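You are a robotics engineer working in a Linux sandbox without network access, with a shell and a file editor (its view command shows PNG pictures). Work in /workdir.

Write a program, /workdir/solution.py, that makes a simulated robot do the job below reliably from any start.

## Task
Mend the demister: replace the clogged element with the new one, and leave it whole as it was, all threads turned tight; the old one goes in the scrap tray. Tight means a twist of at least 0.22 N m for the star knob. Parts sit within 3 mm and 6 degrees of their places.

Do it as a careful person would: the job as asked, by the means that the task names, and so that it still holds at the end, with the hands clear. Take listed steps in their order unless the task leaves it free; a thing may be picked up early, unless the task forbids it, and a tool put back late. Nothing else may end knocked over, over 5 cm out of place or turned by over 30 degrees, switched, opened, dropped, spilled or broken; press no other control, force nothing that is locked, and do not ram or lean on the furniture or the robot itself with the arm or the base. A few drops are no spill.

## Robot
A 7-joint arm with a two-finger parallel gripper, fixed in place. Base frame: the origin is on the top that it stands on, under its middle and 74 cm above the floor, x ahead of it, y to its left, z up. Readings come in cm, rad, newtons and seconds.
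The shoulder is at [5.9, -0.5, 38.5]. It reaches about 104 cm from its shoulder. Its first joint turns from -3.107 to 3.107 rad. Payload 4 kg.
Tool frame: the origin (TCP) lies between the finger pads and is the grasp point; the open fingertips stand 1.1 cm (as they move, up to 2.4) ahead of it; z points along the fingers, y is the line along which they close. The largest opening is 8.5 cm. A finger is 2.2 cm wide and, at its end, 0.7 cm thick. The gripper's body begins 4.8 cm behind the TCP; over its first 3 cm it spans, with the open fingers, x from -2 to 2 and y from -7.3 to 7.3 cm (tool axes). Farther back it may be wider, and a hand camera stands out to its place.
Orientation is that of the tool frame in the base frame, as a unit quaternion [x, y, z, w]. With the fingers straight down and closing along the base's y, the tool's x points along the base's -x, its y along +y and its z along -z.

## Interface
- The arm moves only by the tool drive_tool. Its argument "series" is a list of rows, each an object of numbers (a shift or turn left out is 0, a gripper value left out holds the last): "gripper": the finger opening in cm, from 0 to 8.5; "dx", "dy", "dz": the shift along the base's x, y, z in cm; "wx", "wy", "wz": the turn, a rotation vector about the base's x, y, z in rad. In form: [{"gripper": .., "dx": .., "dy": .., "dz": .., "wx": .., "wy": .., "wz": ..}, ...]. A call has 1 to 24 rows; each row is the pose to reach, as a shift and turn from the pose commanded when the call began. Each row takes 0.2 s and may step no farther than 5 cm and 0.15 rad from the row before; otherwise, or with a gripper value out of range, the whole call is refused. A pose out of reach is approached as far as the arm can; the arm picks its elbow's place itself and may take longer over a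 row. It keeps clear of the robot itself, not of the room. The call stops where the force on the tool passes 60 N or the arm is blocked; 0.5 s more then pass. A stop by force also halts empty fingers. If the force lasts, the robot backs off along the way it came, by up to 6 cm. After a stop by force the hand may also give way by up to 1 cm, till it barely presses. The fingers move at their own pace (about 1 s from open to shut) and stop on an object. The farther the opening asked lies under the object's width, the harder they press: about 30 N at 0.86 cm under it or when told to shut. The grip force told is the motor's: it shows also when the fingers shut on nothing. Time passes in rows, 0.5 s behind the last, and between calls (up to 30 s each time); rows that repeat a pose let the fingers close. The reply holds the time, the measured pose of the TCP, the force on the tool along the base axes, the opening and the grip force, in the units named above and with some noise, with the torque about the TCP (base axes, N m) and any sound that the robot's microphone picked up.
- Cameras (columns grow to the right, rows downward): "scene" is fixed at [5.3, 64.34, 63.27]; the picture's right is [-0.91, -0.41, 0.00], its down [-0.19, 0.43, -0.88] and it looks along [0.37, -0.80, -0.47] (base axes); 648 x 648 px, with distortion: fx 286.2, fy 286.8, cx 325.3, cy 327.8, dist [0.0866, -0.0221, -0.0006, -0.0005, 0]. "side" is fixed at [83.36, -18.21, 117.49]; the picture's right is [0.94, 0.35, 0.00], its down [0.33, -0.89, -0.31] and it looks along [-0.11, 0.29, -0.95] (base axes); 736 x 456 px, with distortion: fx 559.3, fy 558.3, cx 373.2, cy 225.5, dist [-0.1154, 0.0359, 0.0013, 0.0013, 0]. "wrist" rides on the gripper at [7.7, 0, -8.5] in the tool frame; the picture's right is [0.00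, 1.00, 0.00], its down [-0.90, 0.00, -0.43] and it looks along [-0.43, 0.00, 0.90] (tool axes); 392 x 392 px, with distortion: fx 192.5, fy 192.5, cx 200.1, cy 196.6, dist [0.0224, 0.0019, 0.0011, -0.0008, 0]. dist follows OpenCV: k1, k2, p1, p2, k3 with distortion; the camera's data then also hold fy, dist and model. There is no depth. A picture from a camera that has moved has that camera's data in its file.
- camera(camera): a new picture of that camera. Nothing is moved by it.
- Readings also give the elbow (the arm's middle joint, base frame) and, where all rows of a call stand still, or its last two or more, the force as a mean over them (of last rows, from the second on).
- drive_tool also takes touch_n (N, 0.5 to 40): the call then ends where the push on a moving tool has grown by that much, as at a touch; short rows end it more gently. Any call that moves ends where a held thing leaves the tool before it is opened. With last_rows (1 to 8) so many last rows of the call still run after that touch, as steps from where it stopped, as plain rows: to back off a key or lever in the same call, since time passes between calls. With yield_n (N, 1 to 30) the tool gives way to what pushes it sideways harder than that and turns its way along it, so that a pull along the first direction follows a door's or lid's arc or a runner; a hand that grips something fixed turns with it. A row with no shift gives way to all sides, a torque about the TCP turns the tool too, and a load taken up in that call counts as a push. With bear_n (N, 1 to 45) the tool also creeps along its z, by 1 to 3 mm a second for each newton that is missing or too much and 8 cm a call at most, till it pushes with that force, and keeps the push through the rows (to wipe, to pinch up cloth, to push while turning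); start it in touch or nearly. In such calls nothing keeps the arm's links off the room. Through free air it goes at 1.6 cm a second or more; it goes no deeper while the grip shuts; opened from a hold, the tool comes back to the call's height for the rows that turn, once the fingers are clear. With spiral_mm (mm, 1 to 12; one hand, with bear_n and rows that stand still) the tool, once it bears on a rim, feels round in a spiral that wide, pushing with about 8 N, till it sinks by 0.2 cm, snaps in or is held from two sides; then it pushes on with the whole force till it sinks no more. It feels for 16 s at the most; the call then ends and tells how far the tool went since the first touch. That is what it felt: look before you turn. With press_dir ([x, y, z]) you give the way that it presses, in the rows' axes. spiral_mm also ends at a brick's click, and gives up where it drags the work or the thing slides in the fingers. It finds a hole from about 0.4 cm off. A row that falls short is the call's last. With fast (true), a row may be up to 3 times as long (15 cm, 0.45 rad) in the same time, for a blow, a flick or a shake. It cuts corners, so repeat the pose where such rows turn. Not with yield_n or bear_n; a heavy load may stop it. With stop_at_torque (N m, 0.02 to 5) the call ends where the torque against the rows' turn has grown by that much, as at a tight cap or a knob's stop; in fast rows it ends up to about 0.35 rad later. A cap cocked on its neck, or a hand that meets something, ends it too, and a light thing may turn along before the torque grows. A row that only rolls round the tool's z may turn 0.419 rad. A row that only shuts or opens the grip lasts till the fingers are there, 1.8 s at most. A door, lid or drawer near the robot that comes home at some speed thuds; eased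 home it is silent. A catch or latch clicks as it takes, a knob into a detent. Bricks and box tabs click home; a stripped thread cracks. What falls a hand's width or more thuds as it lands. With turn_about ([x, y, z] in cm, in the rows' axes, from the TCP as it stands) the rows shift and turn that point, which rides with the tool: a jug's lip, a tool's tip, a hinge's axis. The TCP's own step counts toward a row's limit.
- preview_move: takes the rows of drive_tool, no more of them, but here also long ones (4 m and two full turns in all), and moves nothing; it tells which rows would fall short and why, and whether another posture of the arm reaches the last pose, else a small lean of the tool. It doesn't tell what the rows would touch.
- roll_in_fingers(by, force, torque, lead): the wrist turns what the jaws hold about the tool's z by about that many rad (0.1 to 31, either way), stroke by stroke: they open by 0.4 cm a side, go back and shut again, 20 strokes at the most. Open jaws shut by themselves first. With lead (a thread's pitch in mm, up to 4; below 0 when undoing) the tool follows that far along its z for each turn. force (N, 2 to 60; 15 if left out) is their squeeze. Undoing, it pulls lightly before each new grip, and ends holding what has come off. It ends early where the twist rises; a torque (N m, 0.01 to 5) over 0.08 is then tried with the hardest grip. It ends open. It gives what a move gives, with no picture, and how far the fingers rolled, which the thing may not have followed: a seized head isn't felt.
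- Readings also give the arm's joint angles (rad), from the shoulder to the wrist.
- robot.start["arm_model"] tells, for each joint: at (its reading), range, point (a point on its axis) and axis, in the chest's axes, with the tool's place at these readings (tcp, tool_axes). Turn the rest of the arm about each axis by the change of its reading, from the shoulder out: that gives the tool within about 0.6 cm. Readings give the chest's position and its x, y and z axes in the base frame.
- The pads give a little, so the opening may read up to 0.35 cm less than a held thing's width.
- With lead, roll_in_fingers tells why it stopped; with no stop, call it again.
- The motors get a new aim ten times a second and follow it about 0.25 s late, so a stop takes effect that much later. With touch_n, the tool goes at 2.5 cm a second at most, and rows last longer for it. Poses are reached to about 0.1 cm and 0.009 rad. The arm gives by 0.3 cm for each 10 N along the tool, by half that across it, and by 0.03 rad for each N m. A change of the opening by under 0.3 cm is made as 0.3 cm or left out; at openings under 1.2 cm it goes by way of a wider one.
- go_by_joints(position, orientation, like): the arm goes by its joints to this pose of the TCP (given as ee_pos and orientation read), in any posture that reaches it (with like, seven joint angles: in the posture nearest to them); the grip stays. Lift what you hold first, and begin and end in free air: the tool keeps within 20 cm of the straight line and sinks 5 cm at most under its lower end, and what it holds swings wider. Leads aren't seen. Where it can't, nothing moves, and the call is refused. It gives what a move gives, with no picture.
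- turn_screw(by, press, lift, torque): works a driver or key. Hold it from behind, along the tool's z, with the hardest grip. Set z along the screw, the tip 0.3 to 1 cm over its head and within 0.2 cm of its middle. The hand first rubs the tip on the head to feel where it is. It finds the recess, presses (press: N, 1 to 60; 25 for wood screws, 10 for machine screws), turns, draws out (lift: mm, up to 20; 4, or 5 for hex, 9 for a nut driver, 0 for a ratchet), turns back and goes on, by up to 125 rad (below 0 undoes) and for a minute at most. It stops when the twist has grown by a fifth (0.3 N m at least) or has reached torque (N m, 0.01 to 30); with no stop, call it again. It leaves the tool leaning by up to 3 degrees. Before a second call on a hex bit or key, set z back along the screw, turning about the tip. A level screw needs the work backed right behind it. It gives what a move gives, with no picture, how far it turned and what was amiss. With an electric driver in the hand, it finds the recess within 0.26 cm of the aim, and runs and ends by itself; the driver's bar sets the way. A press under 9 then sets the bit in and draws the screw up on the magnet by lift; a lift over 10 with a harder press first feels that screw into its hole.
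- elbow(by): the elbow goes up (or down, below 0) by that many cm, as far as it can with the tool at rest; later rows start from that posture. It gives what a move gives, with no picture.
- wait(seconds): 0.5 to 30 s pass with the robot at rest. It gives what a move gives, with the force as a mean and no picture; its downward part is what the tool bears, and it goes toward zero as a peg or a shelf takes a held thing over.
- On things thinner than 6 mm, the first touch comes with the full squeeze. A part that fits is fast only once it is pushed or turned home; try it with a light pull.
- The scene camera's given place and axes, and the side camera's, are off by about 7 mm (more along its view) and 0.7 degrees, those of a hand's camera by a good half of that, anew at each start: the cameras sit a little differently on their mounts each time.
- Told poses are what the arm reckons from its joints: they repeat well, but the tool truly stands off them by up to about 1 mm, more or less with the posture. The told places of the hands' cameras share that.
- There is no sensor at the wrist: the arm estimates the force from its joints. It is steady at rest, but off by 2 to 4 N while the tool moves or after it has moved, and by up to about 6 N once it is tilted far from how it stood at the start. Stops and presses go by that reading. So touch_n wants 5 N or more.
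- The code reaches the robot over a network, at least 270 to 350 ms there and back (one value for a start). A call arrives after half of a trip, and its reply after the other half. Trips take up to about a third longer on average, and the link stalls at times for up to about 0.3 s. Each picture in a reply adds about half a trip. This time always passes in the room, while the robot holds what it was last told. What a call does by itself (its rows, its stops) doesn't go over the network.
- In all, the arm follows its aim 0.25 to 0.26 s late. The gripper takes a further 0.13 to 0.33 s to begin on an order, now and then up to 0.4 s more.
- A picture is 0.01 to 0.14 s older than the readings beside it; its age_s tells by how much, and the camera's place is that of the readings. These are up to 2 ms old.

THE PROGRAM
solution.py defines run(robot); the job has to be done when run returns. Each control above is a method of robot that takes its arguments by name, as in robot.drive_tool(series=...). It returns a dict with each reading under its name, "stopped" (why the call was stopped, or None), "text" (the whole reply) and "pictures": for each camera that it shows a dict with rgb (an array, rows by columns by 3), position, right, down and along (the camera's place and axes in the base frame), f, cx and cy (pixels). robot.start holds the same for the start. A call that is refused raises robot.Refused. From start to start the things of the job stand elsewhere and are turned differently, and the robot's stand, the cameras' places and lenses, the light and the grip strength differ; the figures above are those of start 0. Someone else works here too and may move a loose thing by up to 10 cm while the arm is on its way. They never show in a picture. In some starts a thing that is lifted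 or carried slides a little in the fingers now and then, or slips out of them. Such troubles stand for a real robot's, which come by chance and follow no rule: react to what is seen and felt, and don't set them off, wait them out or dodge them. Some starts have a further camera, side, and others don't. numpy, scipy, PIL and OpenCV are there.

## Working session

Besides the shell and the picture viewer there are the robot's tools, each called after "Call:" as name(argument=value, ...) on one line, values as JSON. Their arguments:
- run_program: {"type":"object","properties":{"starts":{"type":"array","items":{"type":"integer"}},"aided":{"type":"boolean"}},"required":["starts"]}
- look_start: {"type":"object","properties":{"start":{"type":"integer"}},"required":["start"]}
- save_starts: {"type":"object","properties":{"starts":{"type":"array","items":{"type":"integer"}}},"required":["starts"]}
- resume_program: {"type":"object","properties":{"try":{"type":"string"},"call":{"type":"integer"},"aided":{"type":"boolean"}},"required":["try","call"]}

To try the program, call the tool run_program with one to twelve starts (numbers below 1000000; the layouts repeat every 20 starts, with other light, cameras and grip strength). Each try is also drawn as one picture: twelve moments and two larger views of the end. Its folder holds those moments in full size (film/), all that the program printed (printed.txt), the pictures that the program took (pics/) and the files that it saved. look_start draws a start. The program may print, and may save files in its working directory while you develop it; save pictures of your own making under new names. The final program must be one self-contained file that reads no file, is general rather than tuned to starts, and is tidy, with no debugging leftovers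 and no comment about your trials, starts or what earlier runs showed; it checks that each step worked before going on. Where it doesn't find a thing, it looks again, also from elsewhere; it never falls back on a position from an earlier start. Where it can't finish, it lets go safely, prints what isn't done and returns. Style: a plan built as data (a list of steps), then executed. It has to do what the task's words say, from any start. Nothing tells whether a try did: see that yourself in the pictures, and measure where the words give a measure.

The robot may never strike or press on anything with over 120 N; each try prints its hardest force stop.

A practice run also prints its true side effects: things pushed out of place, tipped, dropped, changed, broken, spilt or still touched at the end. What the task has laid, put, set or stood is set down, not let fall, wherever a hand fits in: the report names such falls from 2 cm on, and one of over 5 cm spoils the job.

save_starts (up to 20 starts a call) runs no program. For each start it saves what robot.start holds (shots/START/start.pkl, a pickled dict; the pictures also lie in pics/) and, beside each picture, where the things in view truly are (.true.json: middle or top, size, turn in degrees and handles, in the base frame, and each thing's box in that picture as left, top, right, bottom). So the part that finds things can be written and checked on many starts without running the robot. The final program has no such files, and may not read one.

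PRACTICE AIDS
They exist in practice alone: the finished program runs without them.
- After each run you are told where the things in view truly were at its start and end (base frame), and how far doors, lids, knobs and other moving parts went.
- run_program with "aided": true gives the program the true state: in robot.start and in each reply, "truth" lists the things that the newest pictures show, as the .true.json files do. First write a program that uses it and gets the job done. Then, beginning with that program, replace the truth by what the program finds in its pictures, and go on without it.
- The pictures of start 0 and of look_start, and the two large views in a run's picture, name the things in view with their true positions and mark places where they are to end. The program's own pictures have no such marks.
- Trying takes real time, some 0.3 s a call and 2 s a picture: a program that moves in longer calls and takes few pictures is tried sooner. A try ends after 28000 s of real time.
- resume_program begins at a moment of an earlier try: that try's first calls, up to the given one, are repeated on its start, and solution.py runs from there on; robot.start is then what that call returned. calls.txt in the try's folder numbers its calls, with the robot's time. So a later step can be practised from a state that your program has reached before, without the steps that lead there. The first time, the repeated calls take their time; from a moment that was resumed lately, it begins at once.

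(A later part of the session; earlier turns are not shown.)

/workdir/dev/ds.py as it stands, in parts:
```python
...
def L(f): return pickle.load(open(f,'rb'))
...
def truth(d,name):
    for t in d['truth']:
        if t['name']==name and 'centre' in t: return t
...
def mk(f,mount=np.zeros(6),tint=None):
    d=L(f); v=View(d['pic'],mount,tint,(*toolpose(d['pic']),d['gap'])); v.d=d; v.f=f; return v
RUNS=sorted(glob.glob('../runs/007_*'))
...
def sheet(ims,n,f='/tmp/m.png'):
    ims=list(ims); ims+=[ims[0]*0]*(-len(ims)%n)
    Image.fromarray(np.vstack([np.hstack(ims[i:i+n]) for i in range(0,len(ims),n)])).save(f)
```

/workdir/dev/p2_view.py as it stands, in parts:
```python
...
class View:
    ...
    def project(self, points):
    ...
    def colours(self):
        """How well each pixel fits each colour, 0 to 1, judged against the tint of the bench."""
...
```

```bash
cd /workdir/dev; ls -la; cat p1_head.py; cat p2_view.py
```

```text
total 88
drwxr-xr-x 2 agent agent 4096 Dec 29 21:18 .
drwxr-xr-x 7 agent agent 4096 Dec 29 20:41 ..
-rw-r--r-- 1 agent agent 2947 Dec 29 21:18 cal.pkl
-rw-r--r-- 1 agent agent 1809 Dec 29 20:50 cal0.py
-rw-r--r-- 1 agent agent 1447 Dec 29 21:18 ds.py
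-rw-r--r-- 1 agent agent  754 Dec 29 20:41 e1.py
-rw-r--r-- 1 agent agent 1451 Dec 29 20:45 e2.py
-rw-r--r-- 1 agent agent 3248 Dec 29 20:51 e3.py
-rw-r--r-- 1 agent agent 2695 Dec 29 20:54 e4.py
-rw-r--r-- 1 agent agent 1317 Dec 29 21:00 e5.py
-rw-r--r-- 1 agent agent 3460 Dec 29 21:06 e6.py
-rw-r--r-- 1 agent agent  621 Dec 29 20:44 mont.py
-rw-r--r-- 1 agent agent 5446 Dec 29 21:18 p1_head.py
-rw-r--r-- 1 agent agent 8605 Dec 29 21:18 p2_view.py
-rw-r--r-- 1 agent agent  744 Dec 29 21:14 t1.py
-rw-r--r-- 1 agent agent 1082 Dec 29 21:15 t2.py
-rw-r--r-- 1 agent agent  650 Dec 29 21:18 t3.py
-rw-r--r-- 1 agent agent 1121 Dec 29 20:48 vis.py
-rw-r--r-- 1 agent agent 2187 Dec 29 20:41 xlib.py
"""Mend the demister: strip it, scrap the clogged element and rebuild it round the new one.

Lengths are in cm and angles in rad, in the base frame unless said otherwise.

A part's pose is [x, y, z, heading, tilt, spin]: its middle, the way its top leans, how far it
leans, and its turn about its own axis. The hand's pose is [x, y, z, yaw, lean]: the TCP, the
heading of the side that carries the camera, and how far the wrist leans toward that side.
"""
from dataclasses import dataclass
from functools import cached_property

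import cv2
import numpy as np
from scipy import ndimage
from scipy.optimize import least_squares
from scipy.spatial.transform import Rotation


# ---------------------------------------------------------------- the things of the job

@dataclass(frozen=True, eq=False)
class Part:
    """A round part, described from its foot up."""
    name: str
    colour: str
    body: tuple        # stacked cylinders: (radius, bottom, top)
    bores: tuple       # rims of holes: (radius, height)
    rests: tuple       # tilts at which it can lie on a flat top, in degrees
    seat: float        # height of its foot in the demister
    hold: float        # height of the TCP over its foot in the upright grip
    width: float       # between the pads in that grip
    waist: float       # height of its widest section, where it is taken in any other grip
    lobes: int = 0

    @property
    def height(self):
        return self.body[-1][2]

    @property
    def radius(self):
        return max(radius for radius, _, _ in self.body)

    def rest_height(self, tilt):
        """Height of its middle over the top that it lies on."""
        return max(r * abs(np.sin(tilt)) - (z - self.height / 2) * np.cos(tilt)
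                   for r, bottom, top in self.body for z in (bottom, top))


KNOB = Part("star knob", "dark", ((1.1, 0, 1.5), (2.1, 1.5, 2.6), (1.95, 2.6, 2.7)), ((0.45, 0),),
            (0, 55, 90, 180), seat=14.3, hold=2.2, width=4.1, waist=2.1, lobes=8)
HOOD = Part("hood", "yellow", ((3.0, 0, 8.1), (1.6, 8.1, 9.7)), ((0.46, 9.7),),
            (0, 90, 180), seat=4.6, hold=6.6, width=6.0, waist=5.0)
DISC = Part("baffle disc", "pale", ((2.3, 0, 0.3), (1.1, 0.3, 1.6)), ((0.46, 0), (0.46, 1.6)),
            (0, 133, 180), seat=10.6, hold=2.8, width=2.2, waist=0.15)
OLD = Part("clogged element", "brown", ((2.3, 0, 6.0),), ((0.95, 0), (0.95, 6.0)),
           (0, 90), seat=4.6, hold=6.45, width=4.6, waist=3.0)
NEW = Part("new element", "pale", ((2.3, 0, 6.0),), ((0.95, 0), (0.95, 6.0)),
           (0, 90), seat=4.6, hold=6.45, width=4.6, waist=3.0)

LOBE_DEPTH = 0.26
VENTS, VENT_RING, VENT_HEIGHT = 12, 2.237, 12.8       # the dark squares on the mounted hood
STUD_RADIUS, STUD_TOP, THREAD_PITCH_MM = 0.4, 15.6, 1.25
CUP_RADIUS, CUP_TOP = 3.6, 5.2
TRAY_SIZE, TRAY_RIM, TRAY_FLOOR = (15.0, 12.0), 4.0, 0.4


# ---------------------------------------------------------------- geometry

def wrap(angle):
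    return (angle + np.pi) % (2 * np.pi) - np.pi


def bearing(angle):
    """Level unit vectors [x, y] with these headings."""
    return np.stack([np.cos(angle), np.sin(angle)], -1)


def ring(radius, z, count):
    angles = np.arange(count) * 2 * np.pi / count
    return np.c_[np.reshape(radius, (-1, 1)) * bearing(angles), np.full(count, z)]


def placed(points, pose):
    """Points of a part's own frame in the base frame, for one pose or for many."""
    pose = np.asarray(pose, float)
    axes = Rotation.from_euler("ZYZ", pose[..., 3:]).as_matrix()
    return points @ np.swapaxes(axes, -1, -2) + pose[..., None, :3]


def upright(part, xy, foot):
    return np.array([xy[0], xy[1], foot + part.height / 2, 0.0, 0.0, 0.0])


def hulls(part, margin=0.0):
    """For each cylinder of the part, points that span it, about the part's middle."""
    half = part.height / 2
    return [np.r_[ring(r + margin, bottom - half - margin, 20), ring(r + margin, top - half + margin, 20)]
            for r, bottom, top in part.body]


def hand_axes(yaw, lean):
    return Rotation.from_euler("ZYX", [yaw, lean, np.pi]).as_matrix()


def fingertip(gap):
    """How far the fingertips stand ahead of the TCP at this opening."""
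    return 2.4 - 1.3 * (min(gap, 8.5) / 8.5) ** 2.4


def hand_boxes(gap):
    """The hand as boxes (x range, y range, z range) in the tool frame, nearest the tips first."""
    tip, half = fingertip(gap), gap / 2
    finger = [((-1.1, 1.1), (half, half + 0.8), (tip - 3.7, tip)),
              ((-1.4, 1.4), (half, half + 1.9), (tip - 5.0, tip - 3.7)),
              ((-1.9, 1.9), (half, max(half + 3.0, 5.6)), (-10.0, tip - 5.0))]
    mirrored = [(x, (-y[1], -y[0]), z) for x, y, z in finger]
    return finger + mirrored + [
        ((-2.0, 2.0), (-4.5, 4.5), (-7.8, -4.8)),         # palm
        ((-3.8, 3.8), (-3.8, 3.8), (-14.0, -7.8)),        # body
        ((-5.7, -3.5), (-2.0, 2.0), (-12.5, -7.8)),       # connector
        ((3.8, 10.2), (-1.5, 1.5), (-12.0, -7.9)),        # camera and bracket
        ((3.0, 9.5), (-4.6, 4.6), (-17.0, -13.0)),        # wrist housing
        ((-4.3, 4.3), (-4.3, 4.3), (-30.0, -14.0))]       # wrist


def box_points(box, spacing):
    """Points on the faces of a box."""
    ticks = [np.linspace(lo, hi, int(np.ceil((hi - lo) / spacing)) + 1) for lo, hi in box]
    points = np.stack(np.meshgrid(*ticks, indexing="ij"), -1).reshape(-1, 3)
    return points[(points == points.min(0)).any(1) | (points == points.max(0)).any(1)]


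# ---------------------------------------------------------------- pictures

def ramp(value, zero, one):
    return np.clip((value - zero) / (one - zero), 0, 1).astype(np.float32)


def lookup(image, pixels):
    """Bilinear samples of an image at pixels [..., 2]; zero outside it."""
    grid = np.asarray(pixels, np.float32).reshape(-1, pixels.shape[-2], 2)
    values = cv2.remap(image, grid, None, cv2.INTER_LINEAR, borderValue=0)
    return values.reshape(pixels.shape[:-1] + image.shape[2:])


class View:
    """A picture with its camera. mount is the camera's shift and turn from its told place."""

    def __init__(self, picture, mount=np.zeros(6), tint=None, hand=None):
        self.picture, self.tint, self.hand = picture, tint, hand
        self.rgb = np.asarray(picture["rgb"], np.float32)
        self.focal = np.array([picture["f"], picture.get("fy", picture["f"])], float)
        self.middle = np.array([picture["cx"], picture["cy"]], float)
        self.dist = np.asarray(picture.get("dist", np.zeros(5)), float)
        self.set_mount(mount)

    def set_mount(self, mount):
        told = np.array([self.picture[key] for key in ("right", "down", "along")], float).T
        self.eye = np.asarray(self.picture["position"], float) + told @ mount[:3]
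        self.axes = told @ Rotation.from_rotvec(mount[3:]).as_matrix()

    def project(self, points):
        local = (points - self.eye) @ self.axes
        depth = np.maximum(local[..., 2], 1e-3)
        x, y = (np.clip(local[..., i] / depth, -1.5, 1.5) for i in (0, 1))
        k1, k2, p1, p2, k3 = self.dist
        r2 = np.minimum(x * x + y * y, 2.6)
        gain = 1 + r2 * (k1 + r2 * (k2 + r2 * k3))
        bent = np.stack([x * gain + 2 * p1 * x * y + p2 * (r2 + 2 * x * x),
                         y * gain + 2 * p2 * x * y + p1 * (r2 + 2 * y * y)], -1)
        return bent * self.focal + self.middle

    def on_level(self, pixels, z):
        """Where the rays through these pixels meet the height z."""
        flat = (np.asarray(pixels, float).reshape(-1, 1, 2) - self.middle) / self.focal
        flat = cv2.undistortPoints(flat, np.eye(3), self.dist).reshape(-1, 2)
        rays = np.c_[flat, np.ones(len(flat))] @ self.axes.T
        return self.eye + rays * ((z - self.eye[2]) / np.minimum(rays[:, 2:], -1e-3))

    def cover(self, solids):
        """Mask of the pixels that these convex sets of points cover."""
        mask = np.zeros(self.rgb.shape[:2], np.uint8)
        for points in solids:
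            points = points[(points - self.eye) @ self.axes[:, 2] > 0.5]
            if len(points) > 2:
                outline = cv2.convexHull(np.round(self.project(points) * 8).astype(np.int32))
                cv2.fillConvexPoly(mask, outline, 1, shift=3)
        return mask > 0

    @cached_property
    def unblocked(self):
        """Mask of the pixels that the robot's own fingers leave free."""
        if self.hand is None:
            return np.ones(self.rgb.shape[:2], bool)
        position, axes, gap = self.hand
        return ~self.cover([box_points(box, 1.0) @ axes.T + position for box in hand_boxes(gap)[:7]])

    @cached_property
    def tones(self):
        """Per pixel: the logs of green over red, of green over blue, and of the brightness."""
        smooth = cv2.GaussianBlur(self.rgb, (0, 0), 0.9) + 4
        red, green, blue = np.moveaxis(np.log(smooth), 2, 0)
        return np.stack([green - red, green - blue, np.log(smooth.mean(2))], -1)

    @cached_property
    def colours(self):
        """How well each pixel fits each colour, 0 to 1, judged against the tint of the bench."""
        tint = (0.05, 0.05) if self.tint is None else self.tint
        redness, warmth = tint[0] - self.tones[..., 0], self.tones[..., 1] - tint[1]
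        steady = cv2.GaussianBlur(redness, (0, 0), 1.0)
        greenish = (steady < 0.02) & (abs(warmth) < 0.1) & self.unblocked
        bench_light = np.median(self.tones[..., 2][greenish]) if greenish.any() else np.log(130)
        light = self.tones[..., 2] - bench_light
        grey = ramp(redness, 0.22, 0.14) * ramp(abs(warmth), 0.25, 0.15)
        return {
            "yellow": ramp(warmth, 0.25, 0.5) * ramp(redness - 0.2 * warmth, 0.2, 0.1),
            "red": ramp(redness, 0.3, 0.5) * ramp(warmth, 0.3, 0.15),
            "brown": ramp(redness, 0.15, 0.25) * ramp(warmth, 0.1, 0.2) * ramp(warmth - 0.25 * redness, -0.05, 0.1)
            * ramp(redness - 0.2 * warmth, 0.1, 0.2),
            "dark": grey * ramp(light, -0.25, -0.5) * ramp(steady, -0.035, 0.0),
            "pale": grey * ramp(steady, 0.015, 0.04) * ramp(light, -1.3, -0.8),
            "bench": ramp(steady, 0.035, 0.02) * ramp(abs(warmth), 0.16, 0.1) * ramp(light, -1.3, -0.9),
        }

    @cached_property
    def slopes(self):
        """The structure tensor (xx, xy, yy) of the colours, relative to the usual brightness."""
        smooth = cv2.GaussianBlur(self.rgb, (0, 0), 0.8) / np.median(self.rgb[self.unblocked])
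        dx, dy = (cv2.Scharr(smooth, cv2.CV_32F, *order) / 32 for order in ((1, 0), (0, 1)))
        return np.stack([(dx * dx).mean(2), (dx * dy).mean(2), (dy * dy).mean(2)], -1)


def blobs(mask, least):
    """The connected patches of a mask that have at least so many pixels, as (column, row) lists."""
    labels, _ = ndimage.label(mask)
    for index, box in enumerate(ndimage.find_objects(labels), 1):
        rows, columns = np.nonzero(labels[box] == index)
        if len(rows) >= least:
            yield np.c_[columns + box[1].start, rows + box[0].start]


# ---------------------------------------------------------------- the demister's axis

def hood_sightings(view):
    """Where the yellow patches of a picture would stand if they were the hood, and how well they fit it."""
    found = []
    yellow = ndimage.binary_closing(view.colours["yellow"] > 0.5, iterations=2)
    for pixels in blobs(ndimage.binary_fill_holes(yellow) & view.unblocked, 25):
        xy = view.on_level(pixels.mean(0), HOOD.seat + 4.5)[0, :2]
        if 22 < np.hypot(*xy) < 100:
            shape = view.cover([placed(hull, upright(HOOD, xy, HOOD.seat)) for hull in hulls(HOOD)])
            shared = shape[pixels[:, 1], pixels[:, 0]].sum()
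            found.append((xy, shared / (shape.sum() + len(pixels) - shared)))
    return found


def vent_pixels(view, axis):
    """The middles of the hood's vents that show whole in a picture."""
    yellow = view.colours["yellow"] > 0.5
    red = view.rgb[..., 0]
    near = view.cover([ring(VENT_RING + 1.5, VENT_HEIGHT, 24) + [*axis, 0]])
    if (near & yellow).sum() < 50:
        return np.zeros((0, 2))
    scale = view.focal[0] / np.linalg.norm(view.eye - [*axis, VENT_HEIGHT])
    size = 2 * int(0.45 * scale) + 3
    smooth = cv2.GaussianBlur(red, (0, 0), 0.6)
    paint = cv2.morphologyEx(smooth, cv2.MORPH_CLOSE, np.ones((size, size), np.uint8))
    darkness = 1 - smooth / np.maximum(paint, 1)
    found = []
    for pixels in blobs((darkness > 0.3) & near, 0.08 * scale ** 2):
        patch = np.zeros(red.shape, bool)
        patch[pixels[:, 1], pixels[:, 0]] = True
        grown = ndimage.binary_dilation(patch)
        border = ndimage.binary_dilation(grown) & ~grown
        if len(pixels) < 0.5 * scale ** 2 and yellow[border].mean() > 0.8:
            found.append(ndimage.center_of_mass(ramp(darkness, 0.2, 0.5) * grown)[::-1])
    return np.reshape(found, (-1, 2))


def calibrate(views, axis):
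    """The hand camera's mount and the demister's axis from views of the vents; None if they disagree."""
    seen = [(view, vent_pixels(view, axis)) for view in views]
    seen = [(view, pixels) for view, pixels in seen if len(pixels) >= 2]
    if len(seen) < 3:
        return None

    def offsets(guess):
        for view, _ in seen:
            view.set_mount(guess[:6])
        points = np.concatenate([view.on_level(pixels, VENT_HEIGHT) for view, pixels in seen])
        return points[:, 0] - guess[6] + 1j * (points[:, 1] - guess[7])

    def misfit(guess, spacing):
        vents = offsets(guess)
        round_about = wrap(VENTS * (np.angle(vents) - guess[8])) / VENTS * VENT_RING
        return np.r_[abs(vents) - VENT_RING, spacing * round_about, guess[:3] / 50, guess[3:6] * 1.3]

    guess = np.r_[np.zeros(6), axis, 0.0]
    guess = least_squares(misfit, guess, args=(0,), loss="soft_l1", f_scale=0.05).x
    guess[8] = np.angle(np.exp(1j * VENTS * np.angle(offsets(guess))).sum()) / VENTS
    fit = least_squares(misfit, guess, args=(1,), loss="soft_l1", f_scale=0.02)
    if np.median(abs(misfit(fit.x, 1)[:-6])) > 0.04:
        return None
    return fit.x[:6], fit.x[6:8]
```

```bash
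cd /workdir/dev; cat ds.py; cat xlib.py; cat mont.py; cat t3.py; nproc; free -g; ls ../runs
```

```text
import pickle,glob,os,sys,time
exec(open('p1_head.py').read()+open('p2_view.py').read())
if os.path.exists('p3_fit.py'): exec(open('p3_fit.py').read())
from PIL import Image
def L(f): return pickle.load(open(f,'rb'))
NAMES={KNOB:'star knob',HOOD:'filter hood',DISC:'baffle disc',OLD:'clogged element',NEW:'element'}
TAG={KNOB:'star',HOOD:'filter',DISC:'baffle',OLD:'clogged',NEW:'element'}
def truth(d,name):
    for t in d['truth']:
        if t['name']==name and 'centre' in t: return t
def toolpose(pic):
    C=np.array([pic['right'],pic['down'],pic['along']]).T
    M=np.array([[0,1,0],[-.9026,0,-.4305],[-.4305,0,.9026]]).T
    R=C@M.T
    return pic['position']-R@[7.68,0,-8.54],R
def mk(f,mount=np.zeros(6),tint=None):
    d=L(f); v=View(d['pic'],mount,tint,(*toolpose(d['pic']),d['gap'])); v.d=d; v.f=f; return v
RUNS=sorted(glob.glob('../runs/007_*'))
def setup(run):
    sv=[mk(f) for f in sorted(glob.glob(run+'/d*_survey.pkl'))]
    k=np.array(truth(sv[0].d,'star knob')['centre'][:2])
    tint=np.median(np.concatenate([lookup(v.tones,v.project(ring(r,0,40)+[*k,0])) for v in sv for r in (12,16,20)]),0)[:2]
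    vs=[mk(f,tint=tint) for f in sorted(glob.glob(run+'/d*_cal.pkl')+glob.glob(run+'/d*_knob_pre.pkl'))]
    return k,tint,vs,calibrate(vs,k+[.4,-.3])
def sheet(ims,n,f='/tmp/m.png'):
    ims=list(ims); ims+=[ims[0]*0]*(-len(ims)%n)
    Image.fromarray(np.vstack([np.hstack(ims[i:i+n]) for i in range(0,len(ims),n)])).save(f)
import numpy as np, pickle, cv2
from scipy.spatial.transform import Rotation as Rot

def down(yaw):
    c,s=np.cos(yaw),np.sin(yaw)
    return np.array([[c,s,0],[s,-c,0],[0,0,-1.]])
def wrap(a): return (a+np.pi)%(2*np.pi)-np.pi
class Arm:
    def __init__(s,robot):
        s.r=robot; s.n=0; s.take(robot.start)
    def take(s,o):
        s.o=o
        if 'ee_pos' in o:
            s.p=np.array(o['ee_pos'],float); s.R=Rot.from_quat(o['orientation']).as_matrix(); s.q=np.array(o['joint angles'])
        return o
    @property
    def yaw(s): return np.arctan2(s.R[1,0],s.R[0,0])
    def say(s,tag):
        o=s.o
        print(tag,'t',o.get('t'),'p',s.p,'rv',np.round(Rot.from_matrix(s.R@down(s.yaw).T).as_rotvec(),3),'yaw %.3f'%s.yaw,'q7',s.q[6],'F',o.get('wrist_force'),'T',o.get('wrist_torque'),'gap',o.get('finger_gap'),o.get('grasp_force'),'stop',o.get('stopped'),list(o.get('pictures',{})))
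    def move(s,p=None,turn=0.,g=None,step=4.,hold=0,R=None,**kw):
        p=s.p if p is None else np.array(p,float)
        y0=s.yaw
        Rg=down(y0+turn) if R is None else R
        tilt=Rot.from_matrix((down(y0) if R is None else R)@s.R.T)
        d=p-s.p
        n=int(max(1,np.ceil(np.linalg.norm(d)/step),np.ceil((abs(turn)+tilt.magnitude())/0.14)))
        if n>24-hold or abs(turn)>3:
            s.move(s.p+d/2,turn/2,g,step); return s.move(p,turn/2,g,step,hold,**kw)
        rows=[]
        for i in range(1,n+1):
            f=i/n
            w=(Rot.from_rotvec([0,0,turn*f])*Rot.from_rotvec(tilt.as_rotvec()*f)).as_rotvec()
            r=dict(zip(('dx','dy','dz','wx','wy','wz'),map(float,[*(d*f),*w])))
            if g is not None: r['gripper']=g
            rows.append(r)
        rows+=[rows[-1]]*hold
        return s.take(s.r.drive_tool(series=rows,**kw))
    def grip(s,g): return s.take(s.r.drive_tool(series=[{'gripper':g}]))
    def shot(s,name,cam='wrist'):
        o=s.r.camera(camera=cam)
        pic=o['pictures'][cam]
        pickle.dump({'pic':pic,'p':s.p,'R':s.R,'truth':o.get('truth')},open(f'{name}.pkl','wb'))
        return o
def tr(o,name):
    t=o['truth']
    if isinstance(t,dict): t=t['things']
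    for x in t:
        if x['name']==name: return x
import sys,pickle
from PIL import Image, ImageDraw
def load(f):
    if f.endswith('.pkl'): return Image.fromarray(pickle.load(open(f,'rb'))['pic']['rgb'])
    return Image.open(f).convert('RGB')
sc=float(sys.argv[1]); nc=int(sys.argv[2]); fs=sys.argv[3:]
ims=[load(f) for f in fs]
w=int(max(i.width for i in ims)*sc); h=int(max(i.height for i in ims)*sc)
W=Image.new('RGB',(w*nc,h*((len(ims)+nc-1)//nc)))
for i,im in enumerate(ims):
    im=im.resize((int(im.width*sc),int(im.height*sc)),Image.LANCZOS); ImageDraw.Draw(im).text((4,4),fs[i][-28:],fill=(255,0,255))
    W.paste(im,((i%nc)*w,(i//nc)*h))
W.save('/tmp/m.png')
from ds import *
C={}
for run in RUNS:
    t=time.time(); k,tint,vs,c=setup(run)
    print(run[8:],[len(vent_pixels(v,k)) for v in vs],c and (np.round(c[0][:3],2),np.round(c[0][3:],4),np.round(c[1]-k,3)),round(time.time()-t,1))
    C[run]=(k,tint,*c)
    s=int(run.split('start')[1]); st=L(f'../shots/{s}/start.pkl')
    out=[]
    for n,v in [(n,View(p)) for n,p in st['pictures'].items() if n!='wrist']+[('w',mk(f)) for f in sorted(glob.glob(run+'/d*_turn.pkl'))]:
        out.append(n+':'+' '.join('%.1f/%.2f'%(np.linalg.norm(xy-k),q) for xy,q in hood_sightings(v) if q>.25))
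    print('     ',' | '.join(out))
pickle.dump(C,open('cal.pkl','wb'))
2
               total        used        free      shared  buff/cache   available
Mem:               3           0           3           0           0           3
Swap:              0           0           0
002_start0
003_start0
004_start0
005_start0
006_start10
006_start13
006_start23
006_start27
006_start3
006_start7
007_start1
007_start10
007_start11
007_start12
007_start14
007_start15
007_start17
007_start19
007_start2
007_start4
007_start8
007_start9
```

```bash
cd /workdir/dev; ls ../runs/007_start1/ | head -120 | tr '\n' ' '; cat e6.py; python3 mont.py 0.5 6 ../runs/007_start1/d*_{survey,new_view,star_view,star_above,filter_view,filter_above,baffle_view,baffle_above,clogged_view,clogged_above,empty,star_held,filter_held,baffle_held,clogged_held}.pkl
```

```text
calls.txt d01_turn.pkl d02_turn.pkl d03_turn.pkl d04_survey.pkl d05_survey.pkl d06_survey.pkl d07_survey.pkl d08_cal.pkl d09_cal.pkl d10_cal.pkl d11_cal.pkl d12_cal.pkl d13_new_view.pkl d14_new_view.pkl d15_knob_pre.pkl d16_knob_off.pkl d17_star_held.pkl d18_star_held2.pkl d19_star_down.pkl d20_star_above.pkl d21_star_view.pkl d22_filter_stud22.pkl d23_filter_pre.pkl d24_filter_held.pkl d25_filter_held2.pkl d26_filter_down.pkl d27_filter_above.pkl d28_filter_view.pkl d29_baffle_stud22.pkl d30_baffle_pre.pkl d31_baffle_held.pkl d32_baffle_held2.pkl d33_baffle_down.pkl d34_baffle_above.pkl d35_baffle_view.pkl d36_clogged_stud22.pkl d37_clogged_pre.pkl d38_clogged_held.pkl d39_clogged_held2.pkl d40_clogged_down.pkl d41_clogged_above.pkl d42_clogged_view.pkl d43_empty.pkl d44_element_v.pkl d45_element_pre.pkl d46_element_over.pkl d47_element_fell.pkl d48_element_fallen.pkl d49_element_fallen.pkl d50_star_v.pkl d51_star_pre.pkl d52_star_over.pkl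 d53_star_fell.pkl d54_star_fallen.pkl d55_star_fallen.pkl d56_filter_v.pkl d57_filter_pre.pkl d58_filter_over.pkl d59_filter_fell.pkl d60_filter_fallen.pkl d61_filter_fallen.pkl d62_baffle_v.pkl d63_baffle_pre.pkl d64_baffle_over.pkl d65_baffle_fell.pkl d66_baffle_fallen.pkl d67_baffle_fallen.pkl film film.png pics printed.txt solution.py def run(robot):
    A=Arm(robot); N=[0]
    rng=np.random.default_rng(int(abs(A.p[0]*100)))
    def shot(tag,cam='wrist'):
        o=robot.camera(camera=cam); N[0]+=1
        pickle.dump({'pic':o['pictures'][cam],'p':A.p,'R':A.R,'gap':A.o['finger_gap'],'truth':o.get('truth')},open(f'd{N[0]:02d}_{tag}.pkl','wb')); A.T=o
    def azi(p): return np.arctan2(p[1],p[0]-6)
    def go(p,rel=0,**kw):
        cur=azi(A.p)+A.q[6]+wrap(A.yaw-azi(A.p)-A.q[6])
        A.move(p,turn=azi(p)+rel-cur,**kw)
    def where(n):
        t=tr(A.T,n) or tr(robot.camera(camera='side'),n); return np.array(t['centre']) if t else None
    def clamp(c,z):
        d=np.array(c[:2])-[6,0]; r=np.linalg.norm(d); d*=np.clip(r,32,66)/r
        return [d[0]+6,d[1],z]
    t=tr(robot.start,'star knob'); k=np.array(t['centre'])[:2]; by=np.radians(t['yaw'])
    B=np.array([[np.cos(by),-np.sin(by)],[np.sin(by),np.cos(by)]])
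    e=np.array(tr(robot.start,'element')['centre'])
    s=np.sign(A.q[6]); p0=[*A.p[:2],45]
    for rel in (1.2*s,-.6*s,-2.2*s): go(p0,rel); shot('turn')
    for rel in (-2.2*s,-.75*s,.75*s,2.2*s): go(clamp(k,42) if np.hypot(k[0]-6,k[1])<58 else [*((k-[6,0])*.93+[6,0]),42],rel); shot('survey')
    for rel,z in ((2.2*s,25),(.75*s,19),(-.75*s,25),(-2.2*s,19),(0,19)): go([*k,z],rel); shot('cal')
    go([*k,25]); 
    for rel in (-1,1): go(clamp(e,22),rel); shot('new_view')
    go([*k,25]); go([*k,16.6]); shot('knob_pre')
    for i in range(6):
        o=A.take(robot.roll_in_fingers(by=-31,lead=-1.25,force=20,torque=1.0))
        if o['stopped']: break
    print(i,o['stopped'])
    shot('knob_off')
    spots=[k+B@v for v in ([-15,-9],[-2,-17],[13,-14],[-14,12],[-24,-12],[-3,15],[15,0])]
    spots=[q for q in spots if np.linalg.norm(q-e[:2])>11 and 33<np.hypot(q[0]-6,q[1])<68]
    spec=[('star knob',None,2.5,6.5),('filter hood',11.2,6.6,8.5),('baffle disc',13.35,2.75,4.5),('clogged element',11.05,6.45,7)]
    for j,(n,z,zt,g) in enumerate(spec):
        tag=n.split()[0]
        if z:
            go([*k,22],g=g); shot(tag+'_stud22'); go([*k,z]); shot(tag+'_pre'); A.grip(0); 
        A.move([*k,zt+18],step=2); go([*k,zt+18]); shot(tag+'_held')
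        if j==3 or j>=len(spots): q=np.array(tr(robot.start,'scrap tray').get('top') or tr(robot.start,'scrap tray')['centre'])[:2]; zt+=.4
        else: q=spots[j]
        go([*q,zt+18]); shot(tag+'_held2'); go([*q,zt+2.5]); A.move([*q,zt-1],step=.4,touch_n=6); A.grip(g); shot(tag+'_down'); go([*q,zt+6]); shot(tag+'_above'); go([*q,22],1,g=8.5); shot(tag+'_view')
    go([*k,24]); shot('empty')
    spec=[('element',0,6.45,7)]+spec
    for n,z,zt,g in spec:
        tag=n.split()[0]; c=where(n)
        if c is None or np.hypot(c[0]-6,c[1])>70: continue
        go([*c[:2],23],g=g); shot(tag+'_v'); c=where(n); go([*c[:2],zt+.4*(n[0]=='c')]); shot(tag+'_pre'); A.grip(0); go([*c[:2],zt+18]); go([*k,zt+18]); shot(tag+'_over')
        if n[0]=='c': c=np.array([*(k+B@[-17,2]),0])
        q=k+(c[:2]-k)*rng.uniform(.4,.9); go([*q,zt+18]); d=c[:2]-k; d/=np.linalg.norm(d); v=rng.uniform(1,3)
        robot.drive_tool(series=[dict(dx=d[0]*.01,dy=0,gripper=g)] if 0 else [dict(dx=d[0]*v*i,dy=d[1]*v*i,gripper=g) for i in range(1,5)]); A.take(robot.wait(seconds=2)); A.grip(8.5)
        shot(tag+'_fell'); c=where(n); t=tr(A.T,n); print(n,np.round(q+d*v*3,1),round(v,1),t and (t['centre'],t['tilt']))
        if c is None or c[2]<-1: continue
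        for rel in (-1,1): go(clamp(c,22),rel); shot(tag+'_fallen')
```

View /tmp/m.png

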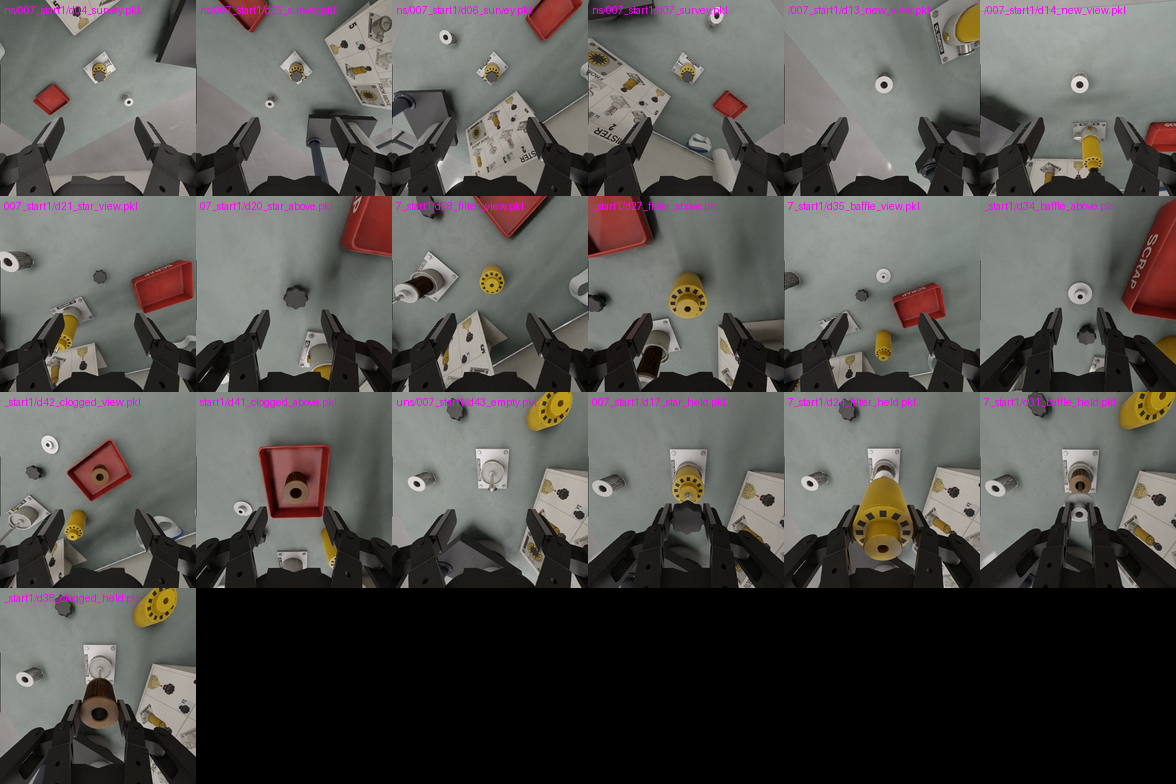

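View /workdir/start0/pics/000_scene.png

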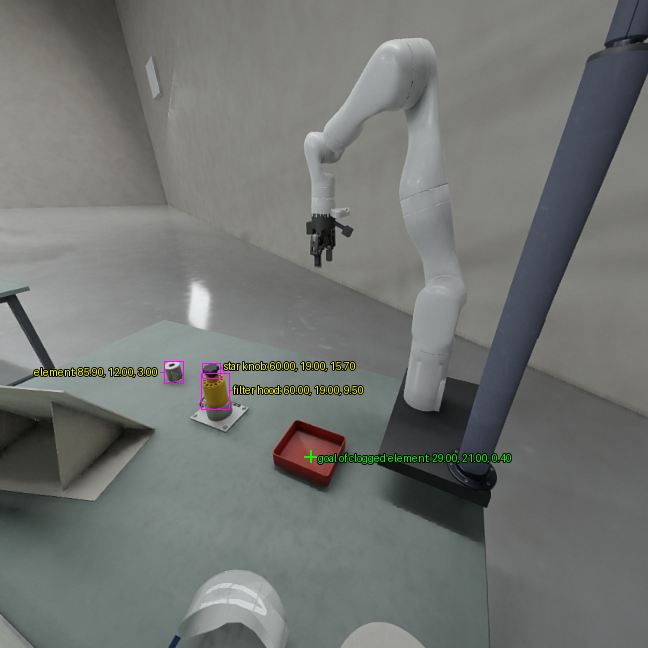

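```bash
cd /workdir/dev; cat > t4.py <<'E'
from ds import *
C=L('cal.pkl')
ims=[]
pal={'yellow':(255,255,0),'red':(255,0,0),'brown':(160,80,0),'dark':(0,0,255),'pale':(255,255,255),'bench':(0,110,0)}
tags=sys.argv[1:]
for i,run in enumerate(RUNS):
    k,tint,mount,ax=C[run]
    fs=sorted(glob.glob(run+f'/d*_{tags[i%len(tags)]}.pkl'))
    if not fs: continue
    v=mk(fs[0],mount,tint)
    o=sum(v.colours[c][...,None]*np.array(p) for c,p in pal.items())
    o=np.clip(o,0,255); o[~v.unblocked]=o[~v.unblocked]*.3+[90,0,90]
    a=v.rgb.copy(); e=v.unblocked^ndimage.binary_erosion(v.unblocked,border_value=1); a[e]=[255,0,255]
    ims+=[a.astype(np.uint8),o.astype(np.uint8)]
ims=[cv2.resize(i,None,fx=.75,fy=.75,interpolation=cv2.INTER_AREA) for i in ims]
sheet(ims,6)
E
python3 t4.py clogged_view baffle_view clogged_held baffle_above
```

```text
(no output)
```

View /tmp/m.png

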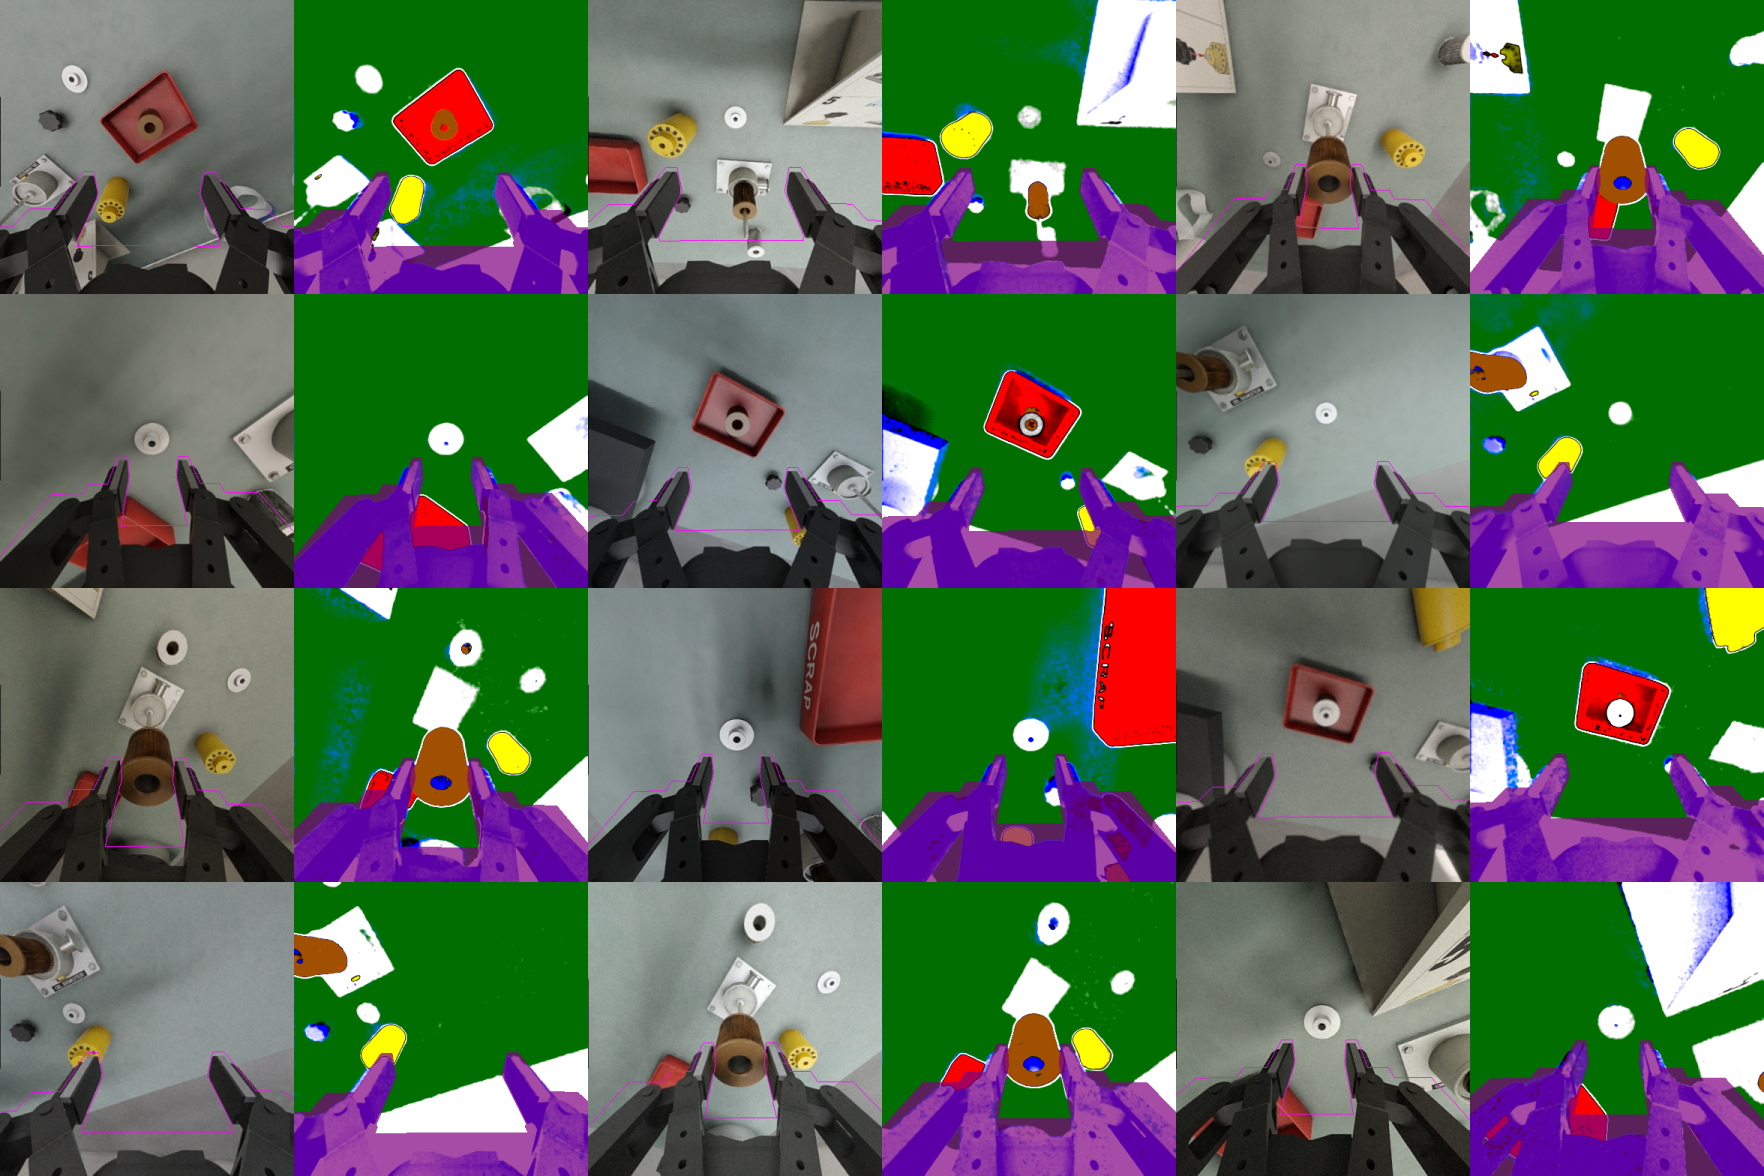

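```bash
cd /workdir/dev; cat > t5.py <<'E'
from ds import *
C=L('cal.pkl')
ims=[]
def crop(v,c,R=3.2,n=290):
    px=v.project(np.array([c]))[0]; s=v.focal[0]/((c-v.eye)@v.axes[:,2])*R
    M=np.array([[n/2/s,0,n/2-px[0]*n/2/s],[0,n/2/s,n/2-px[1]*n/2/s]])
    a=cv2.warpAffine(v.rgb,M,(n,n),flags=cv2.INTER_CUBIC)
    return np.clip((np.clip(a,0,255)/np.percentile(a,98))**.7*255,0,255).astype(np.uint8)
for run in RUNS:
    k,tint,mount,ax=C[run]
    for tag in sys.argv[2:]:
        for f in sorted(glob.glob(run+f'/d*_{tag}.pkl'))[:1]:
            v=mk(f,mount,tint); t=truth(v.d,sys.argv[1])
            if t: 
                im=crop(v,np.array(t['centre'])); cv2.putText(im,'%s %s z%.2f'%(run[17:],t['tilt'],t['centre'][2]),(2,12),0,.45,(255,0,255)); ims.append(im)
sheet(ims[:24],6)
E
python3 t5.py 'star knob' star_held star_fallen
```

```text
(no output)
```

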